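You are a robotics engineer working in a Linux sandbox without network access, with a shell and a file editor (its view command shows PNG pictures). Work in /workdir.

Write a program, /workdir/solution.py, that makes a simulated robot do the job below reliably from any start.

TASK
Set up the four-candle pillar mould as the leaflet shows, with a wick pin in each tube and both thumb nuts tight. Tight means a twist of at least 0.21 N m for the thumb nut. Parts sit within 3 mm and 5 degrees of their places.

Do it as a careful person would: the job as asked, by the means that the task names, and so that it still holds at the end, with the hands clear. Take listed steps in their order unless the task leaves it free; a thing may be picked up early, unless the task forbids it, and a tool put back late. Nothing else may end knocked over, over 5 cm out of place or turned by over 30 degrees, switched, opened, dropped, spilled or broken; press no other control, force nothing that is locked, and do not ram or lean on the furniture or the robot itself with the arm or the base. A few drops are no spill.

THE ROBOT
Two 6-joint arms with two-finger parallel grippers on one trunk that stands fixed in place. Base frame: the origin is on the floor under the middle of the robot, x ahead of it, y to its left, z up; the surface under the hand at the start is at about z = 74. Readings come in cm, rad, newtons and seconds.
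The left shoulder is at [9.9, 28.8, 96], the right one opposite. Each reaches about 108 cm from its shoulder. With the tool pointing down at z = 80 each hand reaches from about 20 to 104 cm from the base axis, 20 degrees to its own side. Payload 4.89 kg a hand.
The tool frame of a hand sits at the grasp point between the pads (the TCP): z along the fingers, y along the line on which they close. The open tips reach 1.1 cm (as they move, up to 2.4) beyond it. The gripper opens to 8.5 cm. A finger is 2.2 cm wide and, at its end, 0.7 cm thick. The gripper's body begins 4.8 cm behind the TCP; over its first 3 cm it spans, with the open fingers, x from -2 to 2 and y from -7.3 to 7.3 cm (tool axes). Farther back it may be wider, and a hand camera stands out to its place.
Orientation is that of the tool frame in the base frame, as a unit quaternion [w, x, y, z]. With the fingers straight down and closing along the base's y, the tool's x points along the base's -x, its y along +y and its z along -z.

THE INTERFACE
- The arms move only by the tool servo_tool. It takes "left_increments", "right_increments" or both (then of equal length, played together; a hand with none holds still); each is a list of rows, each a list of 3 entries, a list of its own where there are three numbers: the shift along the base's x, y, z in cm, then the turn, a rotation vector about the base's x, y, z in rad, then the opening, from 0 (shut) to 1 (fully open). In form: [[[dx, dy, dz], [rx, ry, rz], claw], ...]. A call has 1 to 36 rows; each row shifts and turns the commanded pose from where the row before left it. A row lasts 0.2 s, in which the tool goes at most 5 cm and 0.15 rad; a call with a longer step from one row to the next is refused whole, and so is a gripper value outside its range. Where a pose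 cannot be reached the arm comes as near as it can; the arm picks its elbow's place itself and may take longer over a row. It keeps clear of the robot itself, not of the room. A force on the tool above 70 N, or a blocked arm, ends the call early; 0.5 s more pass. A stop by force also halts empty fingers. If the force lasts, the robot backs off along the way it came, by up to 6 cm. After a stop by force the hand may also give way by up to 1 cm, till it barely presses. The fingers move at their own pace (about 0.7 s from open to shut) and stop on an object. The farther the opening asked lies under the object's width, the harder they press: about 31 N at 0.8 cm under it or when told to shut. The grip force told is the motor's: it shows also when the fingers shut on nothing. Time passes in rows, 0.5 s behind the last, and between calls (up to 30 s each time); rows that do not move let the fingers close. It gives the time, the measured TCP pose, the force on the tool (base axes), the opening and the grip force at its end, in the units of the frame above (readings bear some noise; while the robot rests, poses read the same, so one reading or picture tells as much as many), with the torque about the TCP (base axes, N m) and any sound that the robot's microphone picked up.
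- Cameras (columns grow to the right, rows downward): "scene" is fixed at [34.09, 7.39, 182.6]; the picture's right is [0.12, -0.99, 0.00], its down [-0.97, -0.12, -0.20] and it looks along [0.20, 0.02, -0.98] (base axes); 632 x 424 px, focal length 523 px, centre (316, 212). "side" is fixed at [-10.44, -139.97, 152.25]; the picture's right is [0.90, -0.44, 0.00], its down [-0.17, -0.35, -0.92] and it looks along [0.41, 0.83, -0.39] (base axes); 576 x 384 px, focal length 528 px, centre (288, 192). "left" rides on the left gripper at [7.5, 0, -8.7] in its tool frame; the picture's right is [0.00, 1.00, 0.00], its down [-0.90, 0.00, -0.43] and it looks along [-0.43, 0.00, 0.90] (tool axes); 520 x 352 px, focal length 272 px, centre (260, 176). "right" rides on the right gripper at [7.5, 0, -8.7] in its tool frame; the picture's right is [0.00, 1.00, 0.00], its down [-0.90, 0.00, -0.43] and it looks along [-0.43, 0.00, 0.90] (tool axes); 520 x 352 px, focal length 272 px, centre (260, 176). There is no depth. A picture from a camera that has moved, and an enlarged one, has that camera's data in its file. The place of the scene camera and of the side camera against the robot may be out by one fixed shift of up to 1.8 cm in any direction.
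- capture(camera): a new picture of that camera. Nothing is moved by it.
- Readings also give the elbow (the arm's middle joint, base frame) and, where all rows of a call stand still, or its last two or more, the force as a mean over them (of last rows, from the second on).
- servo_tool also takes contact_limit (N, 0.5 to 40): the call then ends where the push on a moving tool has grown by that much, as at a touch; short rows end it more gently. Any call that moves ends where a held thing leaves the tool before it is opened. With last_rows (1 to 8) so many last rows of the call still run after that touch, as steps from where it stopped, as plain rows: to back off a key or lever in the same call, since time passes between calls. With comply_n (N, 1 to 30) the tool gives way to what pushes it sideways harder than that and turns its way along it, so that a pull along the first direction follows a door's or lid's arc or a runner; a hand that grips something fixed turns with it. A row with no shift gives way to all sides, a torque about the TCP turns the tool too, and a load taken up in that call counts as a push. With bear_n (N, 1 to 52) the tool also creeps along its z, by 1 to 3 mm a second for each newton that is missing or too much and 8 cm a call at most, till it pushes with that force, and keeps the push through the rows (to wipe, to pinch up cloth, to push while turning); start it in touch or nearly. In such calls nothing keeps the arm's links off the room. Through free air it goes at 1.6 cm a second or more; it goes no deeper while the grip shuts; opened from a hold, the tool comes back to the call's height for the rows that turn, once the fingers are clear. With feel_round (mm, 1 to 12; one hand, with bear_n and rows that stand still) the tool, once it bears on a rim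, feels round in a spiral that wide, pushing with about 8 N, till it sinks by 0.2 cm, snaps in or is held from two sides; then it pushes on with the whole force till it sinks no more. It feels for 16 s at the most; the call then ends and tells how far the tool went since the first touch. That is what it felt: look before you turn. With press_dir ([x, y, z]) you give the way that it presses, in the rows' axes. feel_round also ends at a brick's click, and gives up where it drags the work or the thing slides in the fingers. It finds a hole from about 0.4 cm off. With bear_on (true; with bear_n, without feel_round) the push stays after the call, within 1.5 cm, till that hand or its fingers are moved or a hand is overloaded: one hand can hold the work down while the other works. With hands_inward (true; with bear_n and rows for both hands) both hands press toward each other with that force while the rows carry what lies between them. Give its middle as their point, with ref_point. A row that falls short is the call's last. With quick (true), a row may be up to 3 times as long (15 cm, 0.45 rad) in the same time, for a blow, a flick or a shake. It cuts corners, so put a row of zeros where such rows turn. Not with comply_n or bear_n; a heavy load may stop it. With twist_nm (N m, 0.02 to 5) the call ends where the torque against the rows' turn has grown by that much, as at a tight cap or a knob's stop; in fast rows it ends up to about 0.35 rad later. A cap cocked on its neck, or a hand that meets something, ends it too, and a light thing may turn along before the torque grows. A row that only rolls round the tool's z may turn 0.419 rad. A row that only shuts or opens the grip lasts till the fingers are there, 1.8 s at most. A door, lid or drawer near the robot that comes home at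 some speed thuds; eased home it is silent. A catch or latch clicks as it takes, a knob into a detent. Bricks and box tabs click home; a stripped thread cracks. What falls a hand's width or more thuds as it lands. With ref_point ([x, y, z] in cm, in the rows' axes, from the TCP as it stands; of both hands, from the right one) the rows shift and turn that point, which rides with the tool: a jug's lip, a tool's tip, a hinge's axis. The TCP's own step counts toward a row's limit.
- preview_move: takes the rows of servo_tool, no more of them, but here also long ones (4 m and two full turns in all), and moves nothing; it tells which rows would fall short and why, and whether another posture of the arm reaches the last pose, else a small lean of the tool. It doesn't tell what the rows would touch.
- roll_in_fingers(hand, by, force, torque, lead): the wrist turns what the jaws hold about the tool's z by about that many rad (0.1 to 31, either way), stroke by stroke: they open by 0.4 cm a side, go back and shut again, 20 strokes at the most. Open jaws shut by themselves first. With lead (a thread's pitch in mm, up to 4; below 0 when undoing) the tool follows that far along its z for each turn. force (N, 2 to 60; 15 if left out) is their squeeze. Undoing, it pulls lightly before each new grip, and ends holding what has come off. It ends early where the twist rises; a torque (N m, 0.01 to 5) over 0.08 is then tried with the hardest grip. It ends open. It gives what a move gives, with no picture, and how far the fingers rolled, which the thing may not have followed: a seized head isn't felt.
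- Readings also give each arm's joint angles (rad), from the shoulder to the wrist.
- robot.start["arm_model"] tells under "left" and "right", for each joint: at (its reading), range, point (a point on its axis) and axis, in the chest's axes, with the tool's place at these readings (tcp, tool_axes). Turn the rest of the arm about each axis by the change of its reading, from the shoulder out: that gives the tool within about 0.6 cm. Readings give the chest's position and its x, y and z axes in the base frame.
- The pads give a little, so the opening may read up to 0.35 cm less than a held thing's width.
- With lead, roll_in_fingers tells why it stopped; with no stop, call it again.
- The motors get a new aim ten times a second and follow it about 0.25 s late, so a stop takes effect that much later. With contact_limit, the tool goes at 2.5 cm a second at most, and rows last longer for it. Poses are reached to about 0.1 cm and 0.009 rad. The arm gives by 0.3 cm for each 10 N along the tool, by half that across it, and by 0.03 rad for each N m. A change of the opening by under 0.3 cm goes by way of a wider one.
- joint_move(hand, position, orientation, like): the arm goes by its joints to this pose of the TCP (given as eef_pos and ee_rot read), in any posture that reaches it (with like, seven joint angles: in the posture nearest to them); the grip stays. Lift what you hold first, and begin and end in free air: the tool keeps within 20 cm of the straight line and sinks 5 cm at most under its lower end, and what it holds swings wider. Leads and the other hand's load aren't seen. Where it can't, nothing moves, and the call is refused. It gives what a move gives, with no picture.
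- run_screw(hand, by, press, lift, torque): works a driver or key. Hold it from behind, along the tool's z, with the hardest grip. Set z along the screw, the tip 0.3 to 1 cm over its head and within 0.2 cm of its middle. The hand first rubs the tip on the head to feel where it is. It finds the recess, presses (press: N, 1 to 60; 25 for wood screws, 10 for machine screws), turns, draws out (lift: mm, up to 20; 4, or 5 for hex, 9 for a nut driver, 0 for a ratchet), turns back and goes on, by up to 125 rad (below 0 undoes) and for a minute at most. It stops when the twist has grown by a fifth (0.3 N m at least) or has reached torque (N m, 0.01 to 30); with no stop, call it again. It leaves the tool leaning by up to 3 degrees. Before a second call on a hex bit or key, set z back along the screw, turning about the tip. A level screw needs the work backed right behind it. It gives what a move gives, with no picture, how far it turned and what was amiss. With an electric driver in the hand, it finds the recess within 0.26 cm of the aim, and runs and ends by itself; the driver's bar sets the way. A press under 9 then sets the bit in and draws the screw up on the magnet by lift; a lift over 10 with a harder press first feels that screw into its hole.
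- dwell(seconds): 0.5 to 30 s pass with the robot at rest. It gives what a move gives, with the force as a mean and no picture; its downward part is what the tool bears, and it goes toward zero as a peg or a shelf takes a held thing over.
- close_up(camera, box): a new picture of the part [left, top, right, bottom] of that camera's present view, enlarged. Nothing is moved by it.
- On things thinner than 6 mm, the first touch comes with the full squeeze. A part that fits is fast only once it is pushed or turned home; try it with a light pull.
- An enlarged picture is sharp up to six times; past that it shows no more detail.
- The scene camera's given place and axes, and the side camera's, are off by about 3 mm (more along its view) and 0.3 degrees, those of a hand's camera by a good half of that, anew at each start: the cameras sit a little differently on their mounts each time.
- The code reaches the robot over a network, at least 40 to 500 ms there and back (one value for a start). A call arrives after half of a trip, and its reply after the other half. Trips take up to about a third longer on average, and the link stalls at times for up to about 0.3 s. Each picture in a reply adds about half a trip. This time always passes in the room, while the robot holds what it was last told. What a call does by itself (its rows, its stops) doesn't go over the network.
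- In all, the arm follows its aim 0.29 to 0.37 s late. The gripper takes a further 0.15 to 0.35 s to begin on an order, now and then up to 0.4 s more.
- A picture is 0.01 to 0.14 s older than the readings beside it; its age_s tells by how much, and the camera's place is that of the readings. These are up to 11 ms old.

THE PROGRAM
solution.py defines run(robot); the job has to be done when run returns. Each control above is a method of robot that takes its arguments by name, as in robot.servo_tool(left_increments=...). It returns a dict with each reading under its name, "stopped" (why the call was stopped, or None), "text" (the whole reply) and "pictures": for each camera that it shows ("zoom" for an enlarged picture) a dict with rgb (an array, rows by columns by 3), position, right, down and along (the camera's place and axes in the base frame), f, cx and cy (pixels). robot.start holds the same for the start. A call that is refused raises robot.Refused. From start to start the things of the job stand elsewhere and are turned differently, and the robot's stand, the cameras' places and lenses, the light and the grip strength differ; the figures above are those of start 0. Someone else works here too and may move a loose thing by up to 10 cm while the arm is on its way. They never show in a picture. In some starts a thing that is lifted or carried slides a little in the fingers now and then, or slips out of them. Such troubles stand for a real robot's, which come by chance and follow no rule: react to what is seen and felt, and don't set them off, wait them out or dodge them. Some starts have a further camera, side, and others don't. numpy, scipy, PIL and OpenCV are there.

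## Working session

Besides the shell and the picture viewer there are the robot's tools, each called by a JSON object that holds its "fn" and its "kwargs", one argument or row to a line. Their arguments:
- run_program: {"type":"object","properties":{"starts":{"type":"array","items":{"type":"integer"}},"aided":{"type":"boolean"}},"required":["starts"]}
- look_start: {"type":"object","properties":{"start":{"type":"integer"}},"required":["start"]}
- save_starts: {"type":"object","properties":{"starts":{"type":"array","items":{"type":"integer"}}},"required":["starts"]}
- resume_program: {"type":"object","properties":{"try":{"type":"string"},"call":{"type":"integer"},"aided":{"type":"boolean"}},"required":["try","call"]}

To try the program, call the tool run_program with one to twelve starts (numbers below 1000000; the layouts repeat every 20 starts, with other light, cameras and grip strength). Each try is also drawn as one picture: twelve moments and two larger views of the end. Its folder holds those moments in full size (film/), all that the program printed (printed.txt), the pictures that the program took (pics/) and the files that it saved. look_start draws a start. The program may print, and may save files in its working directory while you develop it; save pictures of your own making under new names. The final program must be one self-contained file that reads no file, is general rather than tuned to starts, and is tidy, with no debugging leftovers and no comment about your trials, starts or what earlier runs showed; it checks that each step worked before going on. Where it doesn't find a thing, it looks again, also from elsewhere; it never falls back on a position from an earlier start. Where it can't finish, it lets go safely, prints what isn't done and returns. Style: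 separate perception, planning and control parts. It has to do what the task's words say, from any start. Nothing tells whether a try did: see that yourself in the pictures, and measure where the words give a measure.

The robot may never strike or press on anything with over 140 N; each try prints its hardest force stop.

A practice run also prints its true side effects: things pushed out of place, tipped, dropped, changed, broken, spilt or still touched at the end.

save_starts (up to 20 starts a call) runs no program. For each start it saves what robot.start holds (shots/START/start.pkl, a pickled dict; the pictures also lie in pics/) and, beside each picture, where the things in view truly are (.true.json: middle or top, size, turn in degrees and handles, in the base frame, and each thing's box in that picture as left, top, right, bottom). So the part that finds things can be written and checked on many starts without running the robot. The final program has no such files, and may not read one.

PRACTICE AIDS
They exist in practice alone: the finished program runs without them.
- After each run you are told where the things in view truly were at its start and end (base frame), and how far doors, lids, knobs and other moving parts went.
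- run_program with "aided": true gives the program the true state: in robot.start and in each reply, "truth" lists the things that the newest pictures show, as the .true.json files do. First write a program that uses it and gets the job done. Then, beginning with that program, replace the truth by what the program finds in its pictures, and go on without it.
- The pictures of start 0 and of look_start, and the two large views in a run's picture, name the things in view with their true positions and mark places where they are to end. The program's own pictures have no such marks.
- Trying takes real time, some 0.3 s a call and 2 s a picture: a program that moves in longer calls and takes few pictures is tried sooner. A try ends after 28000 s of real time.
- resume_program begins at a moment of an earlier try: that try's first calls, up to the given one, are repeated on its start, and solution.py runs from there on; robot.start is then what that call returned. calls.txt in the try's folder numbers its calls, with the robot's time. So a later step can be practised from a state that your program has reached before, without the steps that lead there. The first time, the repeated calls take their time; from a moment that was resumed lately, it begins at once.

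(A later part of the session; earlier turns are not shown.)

{"fn": "run_program", "kwargs": {
  "starts": [2010,2131,2243,2366,2412,2500,2621,2742,2864,2985,3007,3128],
  "aided": false
}}

```text
start 2010: the program ran to its end; ended at 1357 s after 467 calls; force stops 0; side effects: none; picture: runs/035_start2010/film.png
truly, at the start (base frame, cm): wick pin middle [57.9, 29.1, 80.6], turned -87.0 degrees; mould seal middle [77.4, 27.1, 75.0], turned -79.0 degrees; mould tube middle [77.2, -16.6, 78.5], turned -78.0 degrees; wick pin middle [59.7, 24.7, 80.6], turned -118.0 degrees; mould seal middle [47.4, 36.0, 75.0], turned -10.0 degrees; mould tube middle [49.4, -4.5, 78.5], turned 27.0 degrees; wick pin middle [46.0, 17.1, 80.6], turned -96.0 degrees; mould seal middle [78.3, 47.4, 75.0], turned -169.0 degrees; mould tube middle [50.3, -13.9, 78.5], turned 63.0 degrees; wick pin middle [52.8, 20.3, 80.6], turned -85.0 degrees; mould seal middle [69.1, 27.1, 75.0], turned -51.0 degrees; mould tube middle [52.9, -32.4, 78.5], turned -52.0 degrees; pouring trough middle [76.3, 3.3, 75.1], turned -89.0 degrees; spacer sleeve middle [46.1, 3.9, 75.0], turned 92.0 degrees; spacer sleeve middle [53.1, -23.9, 75.0], turned -149.0 degrees; thumb nut middle [77.5, -29.4, 74.8], turned 78.0 degrees
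truly, at the end (base frame, cm): wick pin middle [62.8, 12.1, 81.3], turned -49.0 degrees; mould seal middle [62.8, 1.3, 76.6], turned 12.0 degrees; mould tube middle [62.8, 6.6, 81.0], turned -168.0 degrees; wick pin middle [62.9, 6.6, 81.3], turned -103.0 degrees; mould seal middle [62.9, 6.6, 76.6], turned -107.0 degrees; mould tube middle [62.9, -4.1, 81.0], turned 118.0 degrees; wick pin middle [62.9, -4.1, 81.3], turned -136.0 degrees; mould seal middle [62.8, 12.1, 76.6], turned 104.0 degrees; mould tube middle [62.8, 1.3, 81.0], turned 153.0 degrees; wick pin middle [62.8, 1.3, 81.3], turned -94.0 degrees; mould seal middle [62.8, -4.1, 76.6], turned 36.0 degrees; mould tube middle [62.8, 12.0, 81.0], turned -143.0 degrees; pouring trough middle [62.8, 4.0, 86.1], turned -90.0 degrees; spacer sleeve middle [62.9, 16.7, 86.9], turned 3.0 degrees; spacer sleeve middle [62.9, -8.8, 86.9], turned -59.0 degrees; thumb nut middle [62.9, 16.8, 88.7], turned 135.0 degrees
Trying again: the fingers missed the spacer sleeve.
Done: all parts are home, and both thumb nuts bear at least 0.26 N m.

start 2131: the program ran to its end; ended at 1458 s after 496 calls; force stops 0; side effects: none; picture: runs/035_start2131/film.png
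truly, at the start (base frame, cm): wick pin middle [62.9, 25.9, 80.6], turned -66.0 degrees; mould seal middle [83.2, 15.6, 75.0], turned -135.0 degrees; mould tube middle [69.7, -52.1, 78.5], turned 21.0 degrees; wick pin middle [71.8, 10.2, 80.6], turned -58.0 degrees; mould seal middle [58.3, 15.1, 75.0], turned 37.0 degrees; mould tube middle [71.0, -35.4, 78.5], turned 46.0 degrees; wick pin middle [65.2, 11.6, 80.6], turned -115.0 degrees; mould seal middle [70.6, 20.7, 75.0], turned 124.0 degrees; mould tube middle [84.9, -31.7, 78.5], turned 18.0 degrees; wick pin middle [62.4, 5.4, 80.6], turned -95.0 degrees; mould seal middle [61.3, -18.2, 75.0], turned -58.0 degrees; mould tube middle [80.9, -44.7, 78.5], turned -79.0 degrees; pouring trough middle [87.1, -8.5, 75.1], turned 98.0 degrees; spacer sleeve middle [93.3, -25.7, 75.0], turned -178.0 degrees; spacer sleeve middle [61.6, -7.8, 75.0], turned 119.0 degrees; thumb nut middle [61.1, -38.0, 74.8], turned -153.0 degrees
truly, at the end (base frame, cm): wick pin middle [73.0, -8.3, 81.3], turned -55.0 degrees; mould seal middle [73.0, -8.3, 76.6], turned 132.0 degrees; mould tube middle [73.0, -3.0, 81.0], turned -68.0 degrees; wick pin middle [73.0, -19.1, 81.3], turned -100.0 degrees; mould seal middle [73.0, -13.8, 76.6], turned 124.0 degrees; mould tube middle [73.0, -19.1, 81.0], turned 136.0 degrees; wick pin middle [73.0, -13.8, 81.3], turned -128.0 degrees; mould seal middle [73.0, -2.9, 76.6], turned 24.0 degrees; mould tube middle [73.0, -13.8, 81.0], turned -15.0 degrees; wick pin middle [73.0, -2.9, 81.3], turned -60.0 degrees; mould seal middle [73.0, -19.1, 76.6], turned 96.0 degrees; mould tube middle [73.0, -8.3, 81.0], turned -169.0 degrees; pouring trough middle [73.0, -11.0, 86.1],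 turned 90.0 degrees; spacer sleeve middle [73.0, 1.8, 86.9], turned 92.0 degrees; spacer sleeve middle [73.0, -23.8, 86.9], turned -151.0 degrees; thumb nut middle [73.0, -23.8, 88.7], turned -124.0 degrees
Trying again: the seal slipped out of the fingers.
Trying again: the fingers missed the seal.
Trying again: the tube slipped out of the fingers.
Done: all parts are home, and both thumb nuts bear at least 0.26 N m.

start 2243: the program ran to its end; ended at 1342 s after 466 calls; force stops 0; side effects: none; picture: runs/035_start2243/film.png
truly, at the start (base frame, cm): wick pin middle [50.5, 28.0, 80.6], turned -108.0 degrees; mould seal middle [73.0, 38.5, 75.0], turned -33.0 degrees; mould tube middle [55.6, -7.1, 78.5], turned -127.0 degrees; wick pin middle [49.7, 22.7, 80.6], turned -114.0 degrees; mould seal middle [64.0, 20.9, 75.0], turned 112.0 degrees; mould tube middle [52.8, -36.4, 78.5], turned -160.0 degrees; wick pin middle [60.0, 14.5, 80.6], turned -102.0 degrees; mould seal middle [84.6, 16.9, 75.0], turned 82.0 degrees; mould tube middle [57.7, -24.2, 78.5], turned 87.0 degrees; wick pin middle [60.1, 3.4, 80.6], turned -105.0 degrees; mould seal middle [53.5, 8.0, 75.0], turned -86.0 degrees; mould tube middle [81.5, -24.6, 78.5], turned -46.0 degrees; pouring trough middle [81.7, -3.9, 75.1], turned -72.0 degrees; spacer sleeve middle [69.2, -32.8, 75.0], turned 175.0 degrees; spacer sleeve middle [51.7, -49.0, 75.0], turned 34.0 degrees; thumb nut middle [50.4, -20.2, 74.8], turned 174.0 degrees
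truly, at the end (base frame, cm): wick pin middle [67.9, 2.1, 81.3], turned -73.0 degrees; mould seal middle [68.0, 2.1, 76.6], turned -124.0 degrees; mould tube middle [67.9, -14.0, 81.0], turned -36.0 degrees; wick pin middle [67.9, -3.3, 81.3], turned -101.0 degrees; mould seal middle [68.0, -3.3, 76.6], turned 22.0 degrees; mould tube middle [68.0, 2.1, 81.0], turned 109.0 degrees; wick pin middle [67.9, -14.1, 81.3], turned -146.0 degrees; mould seal middle [67.9, -8.7, 76.6], turned 161.0 degrees; mould tube middle [67.9, -8.7, 81.0], turned 177.0 degrees; wick pin middle [67.9, -8.7, 81.3], turned -122.0 degrees; mould seal middle [67.9, -14.0, 76.6], turned 2.0 degrees; mould tube middle [68.0, -3.3, 81.0], turned -136.0 degrees; pouring trough middle [67.9, -6.0, 86.1], turned -90.0 degrees; spacer sleeve middle [67.9, -18.8, 86.9], turned -95.0 degrees; spacer sleeve middle [68.0, 6.8, 86.9], turned -56.0 degrees; thumb nut middle [67.9, -18.8, 88.7], turned 164.0 degrees
Done: all parts are home, and both thumb nuts bear at least 0.26 N m.

start 2366: the program ran to its end; ended at 1474 s after 498 calls; force stops 0; side effects: none; picture: runs/035_start2366/film.png
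truly, at the start (base frame, cm): wick pin middle [57.3, 30.1, 80.6], turned -52.0 degrees; mould seal middle [74.0, 20.3, 75.0], turned -19.0 degrees; mould tube middle [59.9, -25.6, 78.5], turned 76.0 degrees; wick pin middle [61.8, 12.6, 80.6], turned -103.0 degrees; mould seal middle [64.7, 25.6, 75.0], turned 17.0 degrees; mould tube middle [57.1, -4.5, 78.5], turned 139.0 degrees; wick pin middle [52.6, 20.8, 80.6], turned -87.0 degrees; mould seal middle [60.3, 38.5, 75.0], turned 31.0 degrees; mould tube middle [68.5, -30.2, 78.5], turned 7.0 degrees; wick pin middle [55.8, 14.3, 80.6], turned -69.0 degrees; mould seal middle [49.6, 7.7, 75.0], turned -65.0 degrees; mould tube middle [62.9, -53.0, 78.5], turned -55.0 degrees; pouring trough middle [81.8, -9.1, 75.1], turned 104.0 degrees; spacer sleeve middle [50.4, -20.6, 75.0], turned 73.0 degrees; spacer sleeve middle [56.0, 8.0, 75.0], turned 56.0 degrees; thumb nut middle [54.9, -13.1, 74.8], turned 76.0 degrees
truly, at the end (base frame, cm): wick pin middle [68.0, 2.1, 81.3], turned -28.0 degrees; mould seal middle [68.0, -8.7, 76.6], turned 76.0 degrees; mould tube middle [68.1, -8.7, 81.0], turned 166.0 degrees; wick pin middle [68.0, -8.7, 81.3], turned -122.0 degrees; mould seal middle [68.0, -3.3, 76.6], turned -78.0 degrees; mould tube middle [68.0, -14.2, 81.0], turned -131.0 degrees; wick pin middle [68.0, -3.3, 81.3], turned -74.0 degrees; mould seal middle [68.0, 2.1, 76.6], turned -55.0 degrees; mould tube middle [68.0, -3.3, 81.0], turned -83.0 degrees; wick pin middle [68.0, -14.1, 81.3], turned -105.0 degrees; mould seal middle [68.0, -14.2, 76.6], turned 52.0 degrees; mould tube middle [68.0, 2.1, 81.0], turned -145.0 degrees; pouring trough middle [68.0, -6.0, 86.1], turned 90.0 degrees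; spacer sleeve middle [68.0, -18.8, 86.9], turned 165.0 degrees; spacer sleeve middle [67.9, 6.8, 86.9], turned -34.0 degrees; thumb nut middle [68.0, -18.8, 88.7], turned 94.0 degrees
Trying again: the fingers missed the seal.
Done: all parts are home, and both thumb nuts bear at least 0.26 N m.

start 2412: the program ran to its end; ended at 2227 s after 577 calls; force stops 0; side effects: none; picture: runs/035_start2412/film.png
truly, at the start (base frame, cm): wick pin middle [65.7, 29.4, 80.6], turned -93.0 degrees; mould seal middle [60.5, 41.9, 75.0], turned -23.0 degrees; mould tube middle [61.9, -18.6, 78.5], turned -7.0 degrees; wick pin middle [73.2, 12.0, 80.6], turned -98.0 degrees; mould seal middle [56.7, 2.8, 75.0], turned -164.0 degrees; mould tube middle [64.2, -34.7, 78.5], turned -62.0 degrees; wick pin middle [55.3, 10.9, 80.6], turned -92.0 degrees; mould seal middle [57.2, 18.2, 75.0], turned -108.0 degrees; mould tube middle [80.3, -26.1, 78.5], turned -103.0 degrees; wick pin middle [69.7, 18.8, 80.6], turned -75.0 degrees; mould seal middle [81.4, 38.0, 75.0], turned -120.0 degrees; mould tube middle [88.1, -36.3, 78.5], turned 80.0 degrees; pouring trough middle [89.2, -4.7, 75.1], turned -94.0 degrees; spacer sleeve middle [63.8, -8.1, 75.0], turned 151.0 degrees; spacer sleeve middle [65.3, -1.3, 75.0], turned -29.0 degrees; thumb nut middle [56.7, -36.4, 74.8], turned 47.0 degrees
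truly, at the end (base frame, cm): wick pin middle [72.9, 2.1, 81.3], turned -57.0 degrees; mould seal middle [72.9, 2.0, 76.6], turned -113.0 degrees; mould tube middle [72.8, -14.2, 81.0], turned 83.0 degrees; wick pin middle [72.9, -3.4, 81.3], turned -52.0 degrees; mould seal middle [72.8, -8.7, 76.6], turned -76.0 degrees; mould tube middle [72.9, -3.4, 81.0], turned -152.0 degrees; wick pin middle [72.8, -14.2, 81.3], turned -130.0 degrees; mould seal middle [72.8, -14.2, 76.6], turned -16.0 degrees; mould tube middle [72.8, -8.7, 81.0], turned -13.0 degrees; wick pin middle [72.9, -8.8, 81.3], turned -82.0 degrees; mould seal middle [72.9, -3.4, 76.6], turned 95.0 degrees; mould tube middle [72.9, 2.0, 81.0], turned -11.0 degrees; pouring trough middle [72.9, -6.1, 86.1], turned -90.0 degrees; spacer sleeve middle [72.8, -18.8, 86.9], turned -120.0 degrees; spacer sleeve middle [72.9, 6.7, 86.9], turned -120.0 degrees; thumb nut middle [73.0, 6.7, 88.7], turned 102.0 degrees
Trying again: the seal slipped out of the fingers.
Trying again: the seal slipped out of the fingers.
Trying again: the thumb nuts don't stay tight.
Done: all parts are home, and both thumb nuts bear at least 0.26 N m.

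start 2500: the program ran to its end; ended at 1613 s after 481 calls; force stops 0; side effects: none; picture: runs/035_start2500/film.png
truly, at the start (base frame, cm): wick pin middle [46.1, 34.1, 80.6], turned -97.0 degrees; mould seal middle [67.7, 25.4, 75.0], turned -130.0 degrees; mould tube middle [50.9, 3.9, 78.5], turned -105.0 degrees; wick pin middle [53.8, 29.8, 80.6], turned -86.0 degrees; mould seal middle [64.0, 44.8, 75.0], turned -116.0 degrees; mould tube middle [51.1, -7.4, 78.5], turned -176.0 degrees; wick pin middle [58.3, 32.7, 80.6], turned -76.0 degrees; mould seal middle [50.5, 14.8, 75.0], turned 167.0 degrees; mould tube middle [53.9, -36.8, 78.5], turned -24.0 degrees; wick pin middle [54.2, 23.5, 80.6], turned -106.0 degrees; mould seal middle [79.4, 34.1, 75.0], turned -16.0 degrees; mould tube middle [50.0, -24.1, 78.5], turned -130.0 degrees; pouring trough middle [74.9, -5.8, 75.1], turned -102.0 degrees; spacer sleeve middle [61.0, -30.3, 75.0], turned 26.0 degrees; spacer sleeve middle [63.1, -41.6, 75.0], turned 20.0 degrees; thumb nut middle [50.4, -16.3, 74.8], turned 101.0 degrees
truly, at the end (base frame, cm): wick pin middle [62.9, 12.1, 81.3], turned -74.0 degrees; mould seal middle [63.0, 1.3, 76.6], turned -37.0 degrees; mould tube middle [63.0, 1.3, 81.0], turned -15.0 degrees; wick pin middle [63.0, 1.3, 81.3], turned -81.0 degrees; mould seal middle [62.9, 12.1, 76.6], turned 152.0 degrees; mould tube middle [63.0, -4.1, 81.0], turned -86.0 degrees; wick pin middle [62.9, 6.7, 81.3], turned -58.0 degrees; mould seal middle [63.0, -4.1, 76.6], turned -97.0 degrees; mould tube middle [62.9, 12.1, 81.0], turned -114.0 degrees; wick pin middle [63.0, -4.1, 81.3], turned -147.0 degrees; mould seal middle [63.0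, 6.8, 76.6], turned -104.0 degrees; mould tube middle [62.9, 6.7, 81.0], turned 142.0 degrees; pouring trough middle [62.9, 4.0, 86.1], turned -90.0 degrees; spacer sleeve middle [62.9, -8.8, 86.9], turned 117.0 degrees; spacer sleeve middle [63.0, 16.8, 86.9], turned -72.0 degrees; thumb nut middle [62.9, 16.8, 88.7], turned -167.0 degrees
Trying again: the wick pin slipped out of the fingers.
Trying again: the tube slipped out of the fingers.
Done: all parts are home, and both thumb nuts bear at least 0.26 N m.

start 2621: the program ran to its end; ended at 1058 s after 454 calls; force stops 0; side effects: none; picture: runs/035_start2621/film.png
truly, at the start (base frame, cm): wick pin middle [63.0, 27.5, 80.6], turned -103.0 degrees; mould seal middle [70.5, 28.9, 75.0], turned -76.0 degrees; mould tube middle [86.9, -6.7, 78.5], turned 79.0 degrees; wick pin middle [62.1, 23.0, 80.6], turned -114.0 degrees; mould seal middle [80.7, 42.6, 75.0], turned -114.0 degrees; mould tube middle [79.3, -28.3, 78.5], turned -111.0 degrees; wick pin middle [62.4, 18.5, 80.6], turned -70.0 degrees; mould seal middle [79.9, 24.1, 75.0], turned -29.0 degrees; mould tube middle [56.9, -16.4, 78.5], turned 148.0 degrees; wick pin middle [59.0, 5.0, 80.6], turned -113.0 degrees; mould seal middle [54.9, -5.8, 75.0], turned 118.0 degrees; mould tube middle [68.7, -31.9, 78.5], turned 37.0 degrees; pouring trough middle [78.4, 0.7, 75.1], turned -85.0 degrees; spacer sleeve middle [52.2, 15.3, 75.0], turned 158.0 degrees; spacer sleeve middle [65.5, -20.6, 75.0], turned -56.0 degrees; thumb nut middle [48.2, -29.9, 74.8], turned 82.0 degrees
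truly, at the end (base frame, cm): wick pin middle [59.2, 6.9, 81.3], turned -50.0 degrees; mould seal middle [61.2, 2.0, 76.6], turned -148.0 degrees; mould tube middle [59.1, 7.0, 81.0], turned 13.0 degrees; wick pin middle [63.4, -3.0, 81.3], turned -103.0 degrees; mould seal middle [59.1, 7.0, 76.6], turned 179.0 degrees; mould tube middle [61.2, 2.0, 81.0], turned -172.0 degrees; wick pin middle [65.6, -8.0, 81.3], turned -82.0 degrees; mould seal middle [63.4, -3.0, 76.6], turned 170.0 degrees; mould tube middle [65.6, -8.0, 81.0], turned -45.0 degrees; wick pin middle [61.3, 2.0, 81.3], turned -30.0 degrees; mould seal middle [65.6, -8.0, 76.6], turned -123.0 degrees; mould tube middle [63.4, -3.1, 81.0], turned 148.0 degrees; pouring trough middle [71.0, -2.4, 76.0], turned -73.0 degrees; spacer sleeve middle [52.2, 15.3, 75.0], turned 158.0 degrees; spacer sleeve middle [65.5, -20.6, 75.0], turned -56.0 degrees; thumb nut middle [48.2, -29.9, 74.8], turned 82.0 degrees
Trying again: the wick pin slipped out of the fingers.
Trying again: the seal slipped out of the fingers.
Trying again: the tube slipped out of the fingers.
Trying again: the tube slipped out of the fingers.
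Stopping: the base is nowhere to be seen. Not done: 1 x pouring trough, 2 x spacer sleeve, 2 x thumb nut, tightening the thumb nuts.

start 2742: the program ran to its end; ended at 1322 s after 452 calls; force stops 0; side effects: none; picture: runs/035_start2742/film.png
truly, at the start (base frame, cm): wick pin middle [64.8, 15.9, 80.6], turned -60.0 degrees; mould seal middle [55.4, 30.5, 75.0], turned 130.0 degrees; mould tube middle [78.2, -42.7, 78.5], turned -104.0 degrees; wick pin middle [57.6, 20.3, 80.6], turned -53.0 degrees; mould seal middle [65.2, 31.9, 75.0], turned 117.0 degrees; mould tube middle [56.7, -15.1, 78.5], turned -158.0 degrees; wick pin middle [57.0, 13.8, 80.6], turned -98.0 degrees; mould seal middle [89.0, 21.2, 75.0], turned -133.0 degrees; mould tube middle [72.9, -31.6, 78.5], turned -28.0 degrees; wick pin middle [59.1, 5.8, 80.6], turned -81.0 degrees; mould seal middle [69.2, 10.0, 75.0], turned 162.0 degrees; mould tube middle [52.7, -40.3, 78.5], turned -61.0 degrees; pouring trough middle [81.9, -19.8, 75.1], turned 89.0 degrees; spacer sleeve middle [70.4, -43.0, 75.0], turned -59.0 degrees; spacer sleeve middle [63.0, -34.8, 75.0], turned 82.0 degrees; thumb nut middle [53.7, -1.5, 74.8], turned -77.0 degrees
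truly, at the end (base frame, cm): wick pin middle [68.1, -8.3, 81.3], turned -51.0 degrees; mould seal middle [68.0, -2.9, 76.6], turned 32.0 degrees; mould tube middle [68.1, -2.8, 81.0], turned 166.0 degrees; wick pin middle [68.0, -2.9, 81.3], turned -30.0 degrees; mould seal middle [68.1, -8.2, 76.6], turned 29.0 degrees; mould tube middle [68.1, -19.1, 81.0], turned -68.0 degrees; wick pin middle [68.0, -13.7, 81.3], turned -125.0 degrees; mould seal middle [68.1, -13.6, 76.6], turned -42.0 degrees; mould tube middle [68.1, -13.6, 81.0], turned 62.0 degrees; wick pin middle [68.0, -19.1, 81.3], turned -106.0 degrees; mould seal middle [68.1, -19.1, 76.6], turned -124.0 degrees; mould tube middle [68.1, -8.3, 81.0], turned -150.0 degrees; pouring trough middle [68.1, -11.0, 86.1], turned 90.0 degrees; spacer sleeve middle [68.0, 1.8, 86.9], turned -124.0 degrees; spacer sleeve middle [68.0, -23.8, 86.9], turned 172.0 degrees; thumb nut middle [68.0, 1.8, 88.7], turned -19.0 degrees
Trying again: the wick pin slipped out of the fingers.
Trying again: the wick pin slipped out of the fingers.
Done: all parts are home, and both thumb nuts bear at least 0.26 N m.

start 2864: the program ran to its end; ended at 1699 s after 570 calls; force stops 0; side effects: none; picture: runs/035_start2864/film.png
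truly, at the start (base frame, cm): wick pin middle [65.9, 25.8, 80.6], turned -95.0 degrees; mould seal middle [71.3, 33.5, 75.0], turned -10.0 degrees; mould tube middle [62.4, -31.8, 78.5], turned 17.0 degrees; wick pin middle [54.8, 15.1, 80.6], turned -118.0 degrees; mould seal middle [61.6, 8.2, 75.0], turned -3.0 degrees; mould tube middle [83.6, -40.9, 78.5], turned -154.0 degrees; wick pin middle [62.9, 16.0, 80.6], turned -53.0 degrees; mould seal middle [58.6, 39.1, 75.0], turned -113.0 degrees; mould tube middle [58.5, -53.0, 78.5], turned 111.0 degrees; wick pin middle [68.1, 12.8, 80.6], turned -89.0 degrees; mould seal middle [76.9, 18.6, 75.0], turned 8.0 degrees; mould tube middle [88.2, -25.1, 78.5], turned 67.0 degrees; pouring trough middle [88.0, -3.6, 75.1], turned 92.0 degrees; spacer sleeve middle [62.4, -13.7, 75.0], turned -70.0 degrees; spacer sleeve middle [61.3, -0.7, 75.0], turned 68.0 degrees; thumb nut middle [59.2, -22.2, 74.8], turned 26.0 degrees
truly, at the end (base frame, cm): wick pin middle [73.0, -8.7, 81.3], turned -110.0 degrees; mould seal middle [73.0, -3.4, 76.6], turned -103.0 degrees; mould tube middle [73.1, -14.2, 81.0], turned 107.0 degrees; wick pin middle [73.0, 2.1, 81.3], turned -79.0 degrees; mould seal middle [73.0, -14.2, 76.6], turned 130.0 degrees; mould tube middle [73.0, -3.4, 81.0], turned 121.0 degrees; wick pin middle [73.0, -14.1, 81.3], turned -102.0 degrees; mould seal middle [73.0, 2.1, 76.6], turned 156.0 degrees; mould tube middle [73.1, 2.1, 81.0], turned 21.0 degrees; wick pin middle [73.0, -3.3, 81.3], turned -76.0 degrees; mould seal middle [73.0, -8.7, 76.6], turned 99.0 degrees; mould tube middle [73.0, -8.7, 81.0], turned 160.0 degrees; pouring trough middle [73.0, -6.0, 86.1], turned 90.0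 degrees; spacer sleeve middle [73.0, -18.8, 86.9], turned 18.0 degrees; spacer sleeve middle [73.0, 6.8, 86.9], turned -22.0 degrees; thumb nut middle [73.0, -18.8, 88.7], turned 52.0 degrees
Trying again: the seal slipped out of the fingers.
Trying again: the pouring trough slipped out of the fingers.
Trying again: the thumb nut slipped out of the fingers.
Trying again: the thumb nut slipped out of the fingers.
Trying again: the thumb nut slipped out of the fingers.
Done: all parts are home, and both thumb nuts bear at least 0.26 N m.

start 2985: the program ran to its end; ended at 1987 s after 621 calls; force stops 0; side effects: none; picture: runs/035_start2985/film.png
truly, at the start (base frame, cm): wick pin middle [69.3, 37.1, 80.6], turned -88.0 degrees; mould seal middle [53.2, 9.9, 75.0], turned 23.0 degrees; mould tube middle [61.6, -7.4, 78.5], turned 59.0 degrees; wick pin middle [68.9, 27.8, 80.6], turned -62.0 degrees; mould seal middle [64.0, 9.8, 75.0], turned 166.0 degrees; mould tube middle [61.2, -0.2, 78.5], turned 147.0 degrees; wick pin middle [70.6, 32.6, 80.6], turned -102.0 degrees; mould seal middle [89.8, 31.8, 75.0], turned -71.0 degrees; mould tube middle [66.5, -20.3, 78.5], turned 115.0 degrees; wick pin middle [57.2, 18.1, 80.6], turned -98.0 degrees; mould seal middle [90.7, 22.3, 75.0], turned -93.0 degrees; mould tube middle [71.9, -37.1, 78.5], turned -13.0 degrees; pouring trough middle [86.6, 3.2, 75.1], turned 93.0 degrees; spacer sleeve middle [60.7, -30.0, 75.0], turned 169.0 degrees; spacer sleeve middle [75.8, -21.9, 75.0], turned -166.0 degrees; thumb nut middle [63.7, -14.3, 74.8], turned -177.0 degrees
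truly, at the end (base frame, cm): wick pin middle [73.0, 12.1, 81.3], turned -50.0 degrees; mould seal middle [73.0, 1.2, 76.6], turned 116.0 degrees; mould tube middle [73.0, 1.2, 81.0], turned -154.0 degrees; wick pin middle [73.0, 1.2, 81.3], turned -76.0 degrees; mould seal middle [73.0, -4.1, 76.6], turned -100.0 degrees; mould tube middle [73.0, -4.2, 81.0], turned -122.0 degrees; wick pin middle [73.0, 6.7, 81.3], turned -98.0 degrees; mould seal middle [73.0, 12.1, 76.6], turned -166.0 degrees; mould tube middle [73.0, 12.1, 81.0], turned -165.0 degrees; wick pin middle [73.0, -4.1, 81.3], turned -146.0 degrees; mould seal middle [73.0, 6.7, 76.6], turned 175.0 degrees; mould tube middle [73.0, 6.7, 81.0], turned -102.0 degrees; pouring trough middle [73.0, 4.0, 86.1], turned 90.0 degrees; spacer sleeve middle [73.0, -8.8, 86.9], turned 79.0 degrees; spacer sleeve middle [73.1, 16.8, 86.9], turned 105.0 degrees; thumb nut middle [73.0, -8.8, 88.7], turned -157.0 degrees
Trying again: the tube slipped out of the fingers.
Trying again: the tube slipped out of the fingers.
Trying again: the pouring trough slipped out of the fingers.
Trying again: the pouring trough slipped out of the fingers.
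Trying again: the pouring trough slipped out of the fingers.
Done: all parts are home, and both thumb nuts bear at least 0.26 N m.

start 3007: the program ran to its end; ended at 1308 s after 435 calls; force stops 0; side effects: none; picture: runs/035_start3007/film.png
truly, at the start (base frame, cm): wick pin middle [58.2, 32.4, 80.6], turned -88.0 degrees; mould seal middle [78.2, 34.8, 75.0], turned 177.0 degrees; mould tube middle [87.1, -30.3, 78.5], turned 66.0 degrees; wick pin middle [54.3, 22.4, 80.6], turned -85.0 degrees; mould seal middle [71.4, 18.3, 75.0], turned -111.0 degrees; mould tube middle [53.0, -24.0, 78.5], turned 53.0 degrees; wick pin middle [59.9, 22.8, 80.6], turned -110.0 degrees; mould seal middle [51.2, 12.5, 75.0], turned 16.0 degrees; mould tube middle [72.8, -39.1, 78.5], turned -179.0 degrees; wick pin middle [59.9, 15.0, 80.6], turned -68.0 degrees; mould seal middle [56.0, -0.2, 75.0], turned 99.0 degrees; mould tube middle [63.5, -25.8, 78.5], turned -87.0 degrees; pouring trough middle [82.0, -9.6, 75.1], turned -109.0 degrees; spacer sleeve middle [51.7, -14.5, 75.0], turned -5.0 degrees; spacer sleeve middle [53.3, -33.9, 75.0], turned 15.0 degrees; thumb nut middle [54.4, -7.2, 74.8], turned -13.0 degrees
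truly, at the end (base frame, cm): wick pin middle [68.0, 2.0, 81.3], turned -51.0 degrees; mould seal middle [68.0, 2.0, 76.6], turned 83.0 degrees; mould tube middle [68.0, -3.3, 81.0], turned -24.0 degrees; wick pin middle [68.0, -3.3, 81.3], turned -71.0 degrees; mould seal middle [68.0, -8.7, 76.6], turned -19.0 degrees; mould tube middle [68.0, -8.7, 81.0], turned 144.0 degrees; wick pin middle [68.0, -14.2, 81.3], turned -147.0 degrees; mould seal middle [68.0, -3.3, 76.6], turned -75.0 degrees; mould tube middle [68.0, 2.1, 81.0], turned 90.0 degrees; wick pin middle [68.0, -8.8, 81.3], turned -80.0 degrees; mould seal middle [68.0, -14.2, 76.6], turned -165.0 degrees; mould tube middle [68.0, -14.2, 81.0], turned 4.0 degrees; pouring trough middle [68.0, -6.1, 86.1], turned -90.0 degrees; spacer sleeve middle [68.0, -18.8, 86.9], turned 84.0 degrees; spacer sleeve middle [68.0, 6.7, 86.9], turned -75.0 degrees; thumb nut middle [68.0, -18.8, 88.7], turned 5.0 degrees
Done: all parts are home, and both thumb nuts bear at least 0.26 N m.

start 3128: the program ran to its end; ended at 1578 s after 568 calls; force stops 0; side effects: gang tube on the floor; picture: runs/035_start3128/film.png
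truly, at the start (base frame, cm): wick pin middle [60.3, 22.9, 80.6], turned -127.0 degrees; mould seal middle [75.1, 14.3, 75.0], turned -84.0 degrees; mould tube middle [80.8, -54.1, 78.5], turned -41.0 degrees; wick pin middle [68.4, 1.9, 80.6], turned -83.0 degrees; mould seal middle [56.6, -14.0, 75.0], turned 14.0 degrees; mould tube middle [55.5, -34.6, 78.5], turned 66.0 degrees; wick pin middle [64.7, 9.0, 80.6], turned -97.0 degrees; mould seal middle [87.4, -3.6, 75.0], turned 141.0 degrees; mould tube middle [71.7, -40.8, 78.5], turned -146.0 degrees; wick pin middle [56.1, -4.2, 80.6], turned -110.0 degrees; mould seal middle [75.0, 23.7, 75.0], turned -71.0 degrees; mould tube middle [84.9, -47.4, 78.5], turned -170.0 degrees; pouring trough middle [86.7, -22.7, 75.1], turned 69.0 degrees; spacer sleeve middle [64.3, -49.0, 75.0], turned 48.0 degrees; spacer sleeve middle [79.0, -60.6, 75.0], turned -23.0 degrees; thumb nut middle [64.5, -22.1, 74.8], turned -26.0 degrees
truly, at the end (base frame, cm): wick pin middle [73.0, -7.9, 81.3], turned -78.0 degrees; mould seal middle [73.0, -18.8, 76.6], turned 9.0 degrees; mould tube middle [80.8, -54.1, 78.5], turned -41.0 degrees; wick pin middle [73.0, -18.7, 81.3], turned -92.0 degrees; mould seal middle [73.0, -24.2, 76.6], turned 102.0 degrees; mould tube middle [25.7, -19.1, 2.0], turned -117.0 degrees; wick pin middle [73.0, -13.3, 81.3], turned -96.0 degrees; mould seal middle [73.0, -13.3, 76.6], turned 57.0 degrees; mould tube middle [73.0, -24.2, 81.0], turned -33.0 degrees; wick pin middle [73.0, -24.1, 81.3], turned -147.0 degrees; mould seal middle [73.0, -8.0, 76.6], turned -163.0 degrees; mould tube middle [73.0, -18.8, 81.0], turned -79.0 degrees; pouring trough middle [86.7, -22.7, 75.1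], turned 69.0 degrees; spacer sleeve middle [64.3, -49.0, 75.0], turned 48.0 degrees; spacer sleeve middle [79.0, -60.6, 75.0], turned -23.0 degrees; thumb nut middle [64.5, -22.1, 74.8], turned -26.0 degrees
Trying again: the wick pin slipped out of the fingers.
Trying again: the arm was stopped on its way.
Trying again: the tube slipped out of the fingers.
Trying again: the tube slipped out of the fingers.
Stopping: a tube is nowhere to be found. Not done: 2 x tube, 1 x pouring trough, 2 x spacer sleeve, 2 x thumb nut, tightening the thumb nuts.
```

View /workdir/runs/035_start2621/film.png

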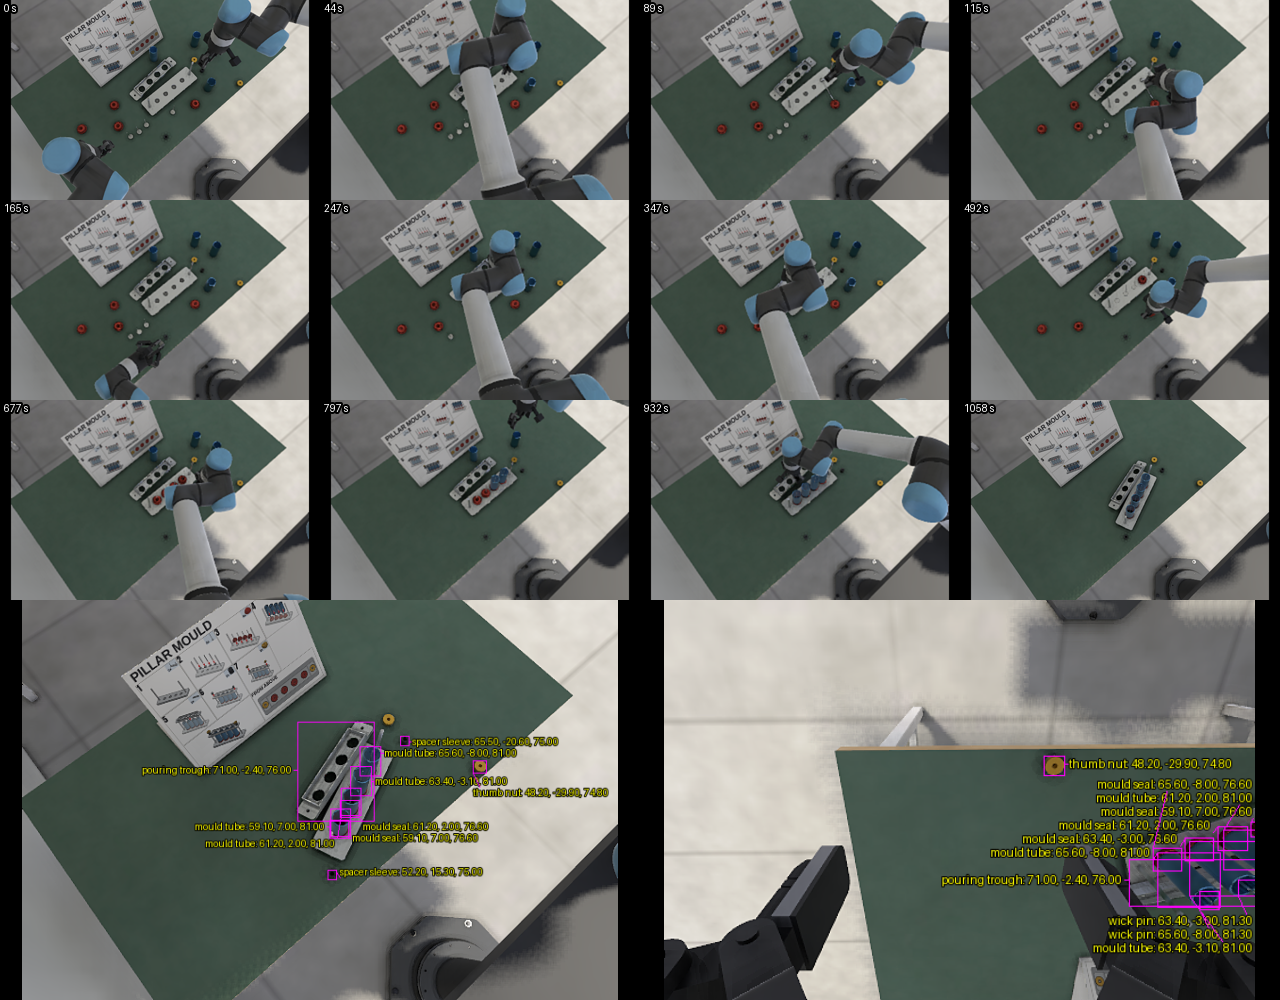

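View /workdir/runs/035_start3128/film.png

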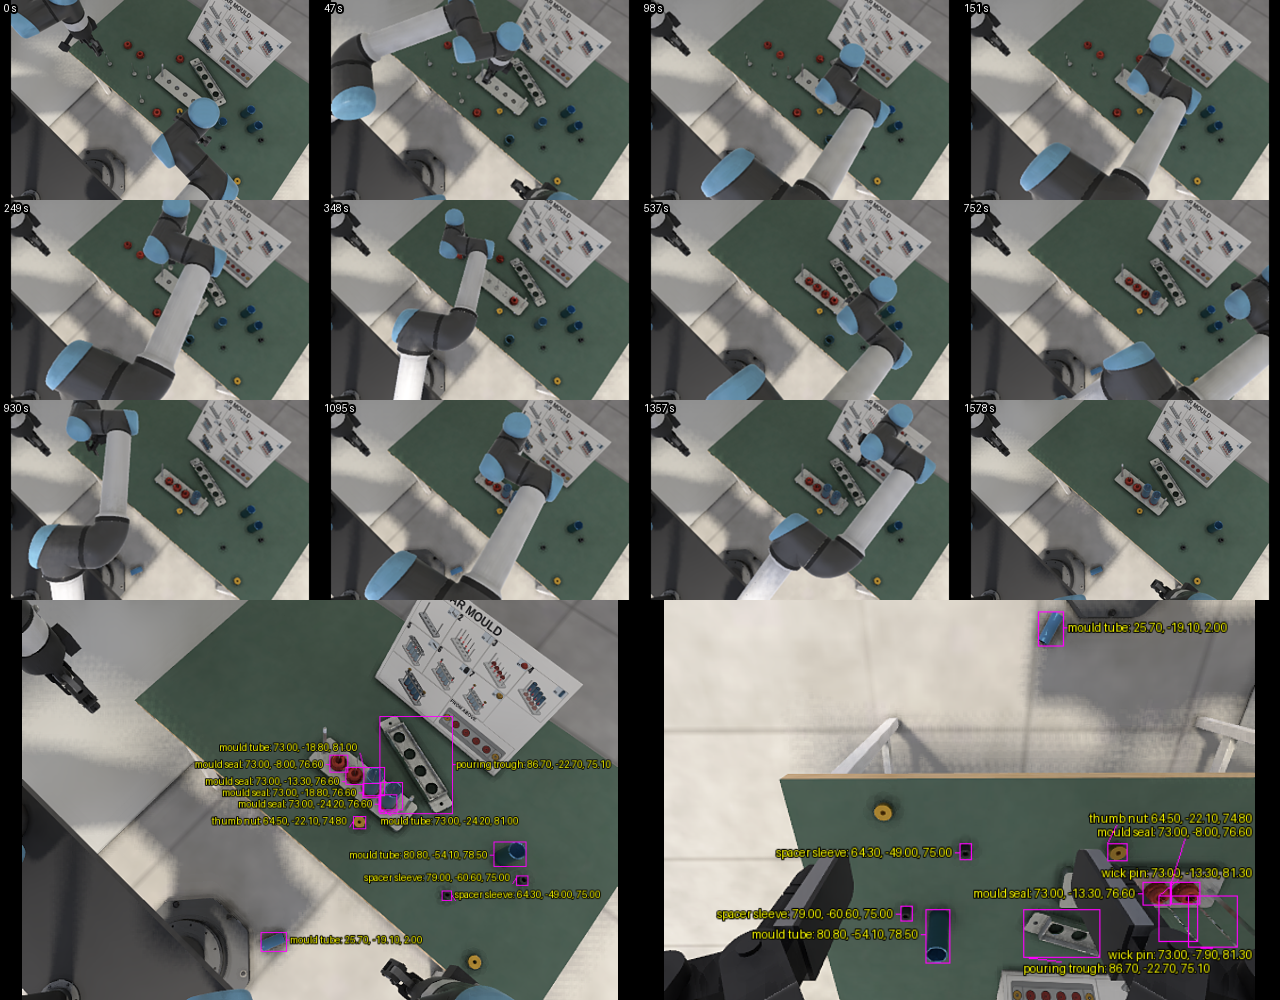

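```bash
cd /workdir/runs; ls 035_start2621; ls 035_start2621/pics | tail -24; tail -42 035_start2621/calls.txt | cut -c1-260; cat ../dev/src/d_control.py
```

```text
calls.txt
film
film.png
pics
printed.txt
solution.py
447_right.json
447_right.png
453_right.json
453_right.png
457_right.json
457_right.png
460_right.json
460_right.png
471_right.json
471_right.png
474_right.json
474_right.png
485_right.json
485_right.png
488_right.json
488_right.png
501_right.json
501_right.png
503_right.json
503_right.png
505_right.json
505_right.png
507_right.json
507_right.png
413 953.8 s servo_tool
414 959.6 s servo_tool
415 961.6 s servo_tool
416 964.6 s servo_tool
417 966.1 s servo_tool
418 968.5 s servo_tool
419 968.6 s capture
420 971.2 s servo_tool
421 973.6 s servo_tool
422 973.7 s capture
423 975.3 s servo_tool
424 978.9 s servo_tool
425 981.1 s servo_tool
426 984.8 s servo_tool
427 1002.2 s servo_tool
428 1004.7 s servo_tool
429 1008.1 s servo_tool
430 1009.6 s servo_tool
431 1012.0 s servo_tool
432 1012.1 s capture
433 1014.6 s servo_tool
434 1016.8 s servo_tool
435 1016.9 s capture
436 1018.3 s servo_tool
437 1019.7 s servo_tool
438 1021.0 s servo_tool
439 1022.3 s servo_tool
440 1023.7 s servo_tool
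441 1027.1 s servo_tool
442 1030.0 s servo_tool
443 1034.1 s servo_tool
444 1035.7 s servo_tool
445 1037.9 s servo_tool
446 1041.9 s servo_tool
447 1042.0 s capture
448 1044.3 s servo_tool
449 1044.4 s capture
450 1047.8 s servo_tool
451 1047.9 s capture
452 1052.6 s servo_tool
453 1052.7 s capture
454 1057.6 s servo_tool


# =============================================================================================
# Control
# =============================================================================================

STILL = [0.0, 0.0, 0.0]
TOUCH = 4.0
THREAD_PITCH_MM = 1.25
SNUG, TIGHT, MOST_TWIST = 0.1, 0.26, 0.33
NUT_FRICTION = 0.0135    # the N m that the pads pass to a thumb nut for each N of their grip


class Setback(Exception):
    """A step didn't work; it can be begun again."""


class OutOfReach(Setback):
    """The arm stopped short of where it was sent."""


class Impasse(Exception):
    """The job can't go on."""


class Arm:
    """One arm with its gripper and camera."""

    def __init__(self, robot, side):
        self.robot, self.side = robot, side
        self.reading = robot.start
        self.opening = min(self.gap / FULL_GAP, 1.0)
        self.mount = UNCALIBRATED
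        self.held = None
        self.held_as_seen = None
        self.reach_margin = 0.6
        self.shoulder = np.add(robot.start["chest position"], robot.start["arm_model"][side]["point"][0])

    @property
    def pose(self):
        w, x, y, z = self.reading[f"{self.side}_ee_rot"]
        return Pose(np.array(self.reading[f"{self.side}_eef_pos"], float),
                    Rotation.from_quat([x, y, z, w]).as_matrix())

    @property
    def winding(self):
        """The whole turns of the wrist that the pose's yaw doesn't tell."""
        joints = self.reading[f"{self.side}_joint angles"]
        yaw = np.sign(self.shoulder[1]) * (joints[-1] - joints[0])
        return 2 * np.pi * round((yaw - self.pose.tool_angles[0]) / (2 * np.pi))

    @property
    def gap(self):
        return float(self.reading[f"{self.side}_finger_gap"])

    @property
    def load(self):
        """The held part where it now is."""
        return self.held.carried_by(self.pose)

    def grips(self, kind):
        return self.gap > max(kind.width - 0.5, 0.12)

    def look(self):
        picture = self.robot.capture(camera=self.side)["pictures"][self.side]
        return View(picture, self.gap, self.mount)

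    def can_reach(self, goal):
        """Whether the arm gets to the pose above this one, and down to it."""
        poses = poses_between(self.pose, aloft(goal, self.held), np.linspace(0, 1, 4), self.winding)
        rows = rows_through(poses + [goal], self.opening)
        return "every row is in reach" in self.robot.preview_move(**{f"{self.side}_increments": rows})

    def servo(self, rows, **options):
        self.reading = self.robot.servo_tool(**{f"{self.side}_increments": rows}, **options)
        stopped = self.reading["stopped"] or ""
        if self.held and "left the tool" in stopped:
            self.reading = self.robot.dwell(seconds=1.0)
        if self.held and not self.grips(self.held.kind):
            name, self.held = self.held.kind.name, None
            raise Setback(f"the {name} slipped out of the fingers")
        if self.held and "left the tool" in stopped:
            raise Setback(f"the {self.held.kind.name} slid in the fingers")
        if not stopped and "out of reach" in self.reading["text"]:
            self.reach_margin = min(self.reach_margin + 0.4, 2.0)
            raise OutOfReach(f"the {self.side} arm fell short")
        return bool(stopped)

    def play(self, rows, **options):
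        """Runs the rows and comes to rest. Tells whether something stopped them."""
        rows = rows + [[STILL, STILL, self.opening]] * 2
        return any(self.servo(rows[first:first + 36], **options) for first in range(0, len(rows), 36))

    def way_to(self, goal, stride):
        return straight_path(self.pose, goal, stride, self.winding)

    def move(self, goal, stride=4.5, **options):
        return self.play(rows_through([self.pose] + self.way_to(goal, stride), self.opening), **options)

    def fly(self, goal, stride=4.2):
        """Goes through free air, keeping within the arm's reach all the way."""
        way = [within_reach(self.shoulder, pose, self.reach_margin)
               for pose in self.way_to(goal, stride)]
        if self.play(rows_through([self.pose] + way, self.opening)):
            raise Setback("the arm was stopped on its way")

    def rise(self, level=SAFE_LEVEL):
        above = aloft(self.pose, self.held, level)
        if above.position[2] > self.pose.position[2] + 0.6:
            self.fly(above, 3.0)

    def travel(self, goal, gap=None):
        """Rises above everything, if it isn't there yet, and goes to a pose up there."""
        self.rise()
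        if gap is not None:
            self.opening = min(gap / FULL_GAP, 1.0)
        self.fly(goal)

    def carry(self, goal, bench):
        """Brings the load to a pose above everything, low over the table, so that it can't fall far."""
        level = carrying_level([self.pose] + self.way_to(goal, 1.5), self.held, self.gap, bench)
        self.rise(level)
        self.fly(aloft(goal, self.held, level), 3.6)
        self.rise()

    def feel_to(self, goal, stride=0.45, force=TOUCH):
        """Goes slowly, ready to stop at a touch. Tells whether it touched."""
        return self.move(goal, stride=stride, contact_limit=force)

    def settle(self, goal, tolerance, slant=0.015):
        """Closes in on a pose nearby by small corrections."""
        for _ in range(5):
            pose = self.pose
            point = self.held.position if self.held else np.zeros(3)
            miss = goal.world(point) - pose.world(point)
            turn = Rotation.from_matrix(goal.axes @ pose.axes.T).as_rotvec()
            if np.linalg.norm(turn) < slant:
                if np.hypot(*miss[:2]) < tolerance and abs(miss[2]) < 0.2:
                    return
                turn = np.zeros(3)
            gain = 1.0 if np.linalg.norm(miss) > 0.4 else 0.7
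            if self.feel_to(pose.turned(gain * turn, pose.world(point)).shifted(gain * miss)):
                return

    def feel_round(self):
        """Bears lightly on a rim and feels round till the held part sinks."""
        self.servo([[STILL, STILL, self.opening]] * 2, bear_n=5, feel_round=4)

    def spin(self, angle):
        """Turns the held part about its own axis while bearing lightly on it."""
        count = int(np.ceil(angle / 0.14))
        self.play([[STILL, (self.pose.axis * angle / count).tolist(), self.opening]] * count,
                  bear_n=4, ref_point=(self.load.position - self.pose.position).tolist())

    def roll(self, angle, torque):
        """Runs a nut along its thread till it takes this torque. Gives the angle rolled."""
        rolled = 0.0
        for _ in range(4):
            self.reading = self.robot.roll_in_fingers(hand=self.side, by=angle - rolled, torque=torque,
                                                      lead=np.sign(angle) * THREAD_PITCH_MM)
            self.opening = self.gap / FULL_GAP
            rolled += np.sign(angle) * abs(self.reading["fingers rolled"])
            stopped = self.reading["stopped"] or ""
            if "nothing" in stopped:
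                raise Setback("the thumb nut left the fingers")
            if stopped or abs(rolled) > abs(angle) - 1:
                break
        return abs(rolled)

    def grip_nut(self):
        """Grips a nut hard. Gives the twist that this grip can be trusted with."""
        self.set_jaws(0)
        twist = NUT_FRICTION * self.reading[f"{self.side}_grasp_force"]
        return float(np.clip(twist, TIGHT + 0.02, MOST_TWIST))

    def bears_twist(self, twist):
        """Turns the gripped nut slowly by one facet and lets go. Tells whether it held against that."""
        self.play([[STILL, (0.018 * self.pose.axis).tolist(), 0]] * 34, twist_nm=twist)
        held = "torque grew" in (self.reading["stopped"] or "")
        self.set_jaws(NUT.width + 1.6)
        return held

    def set_jaws(self, gap):
        self.opening = min(gap / FULL_GAP, 1.0)
        self.servo([[STILL, STILL, self.opening]])

    def release(self):
        self.held = None
        self.set_jaws(self.gap + 1.3)
```

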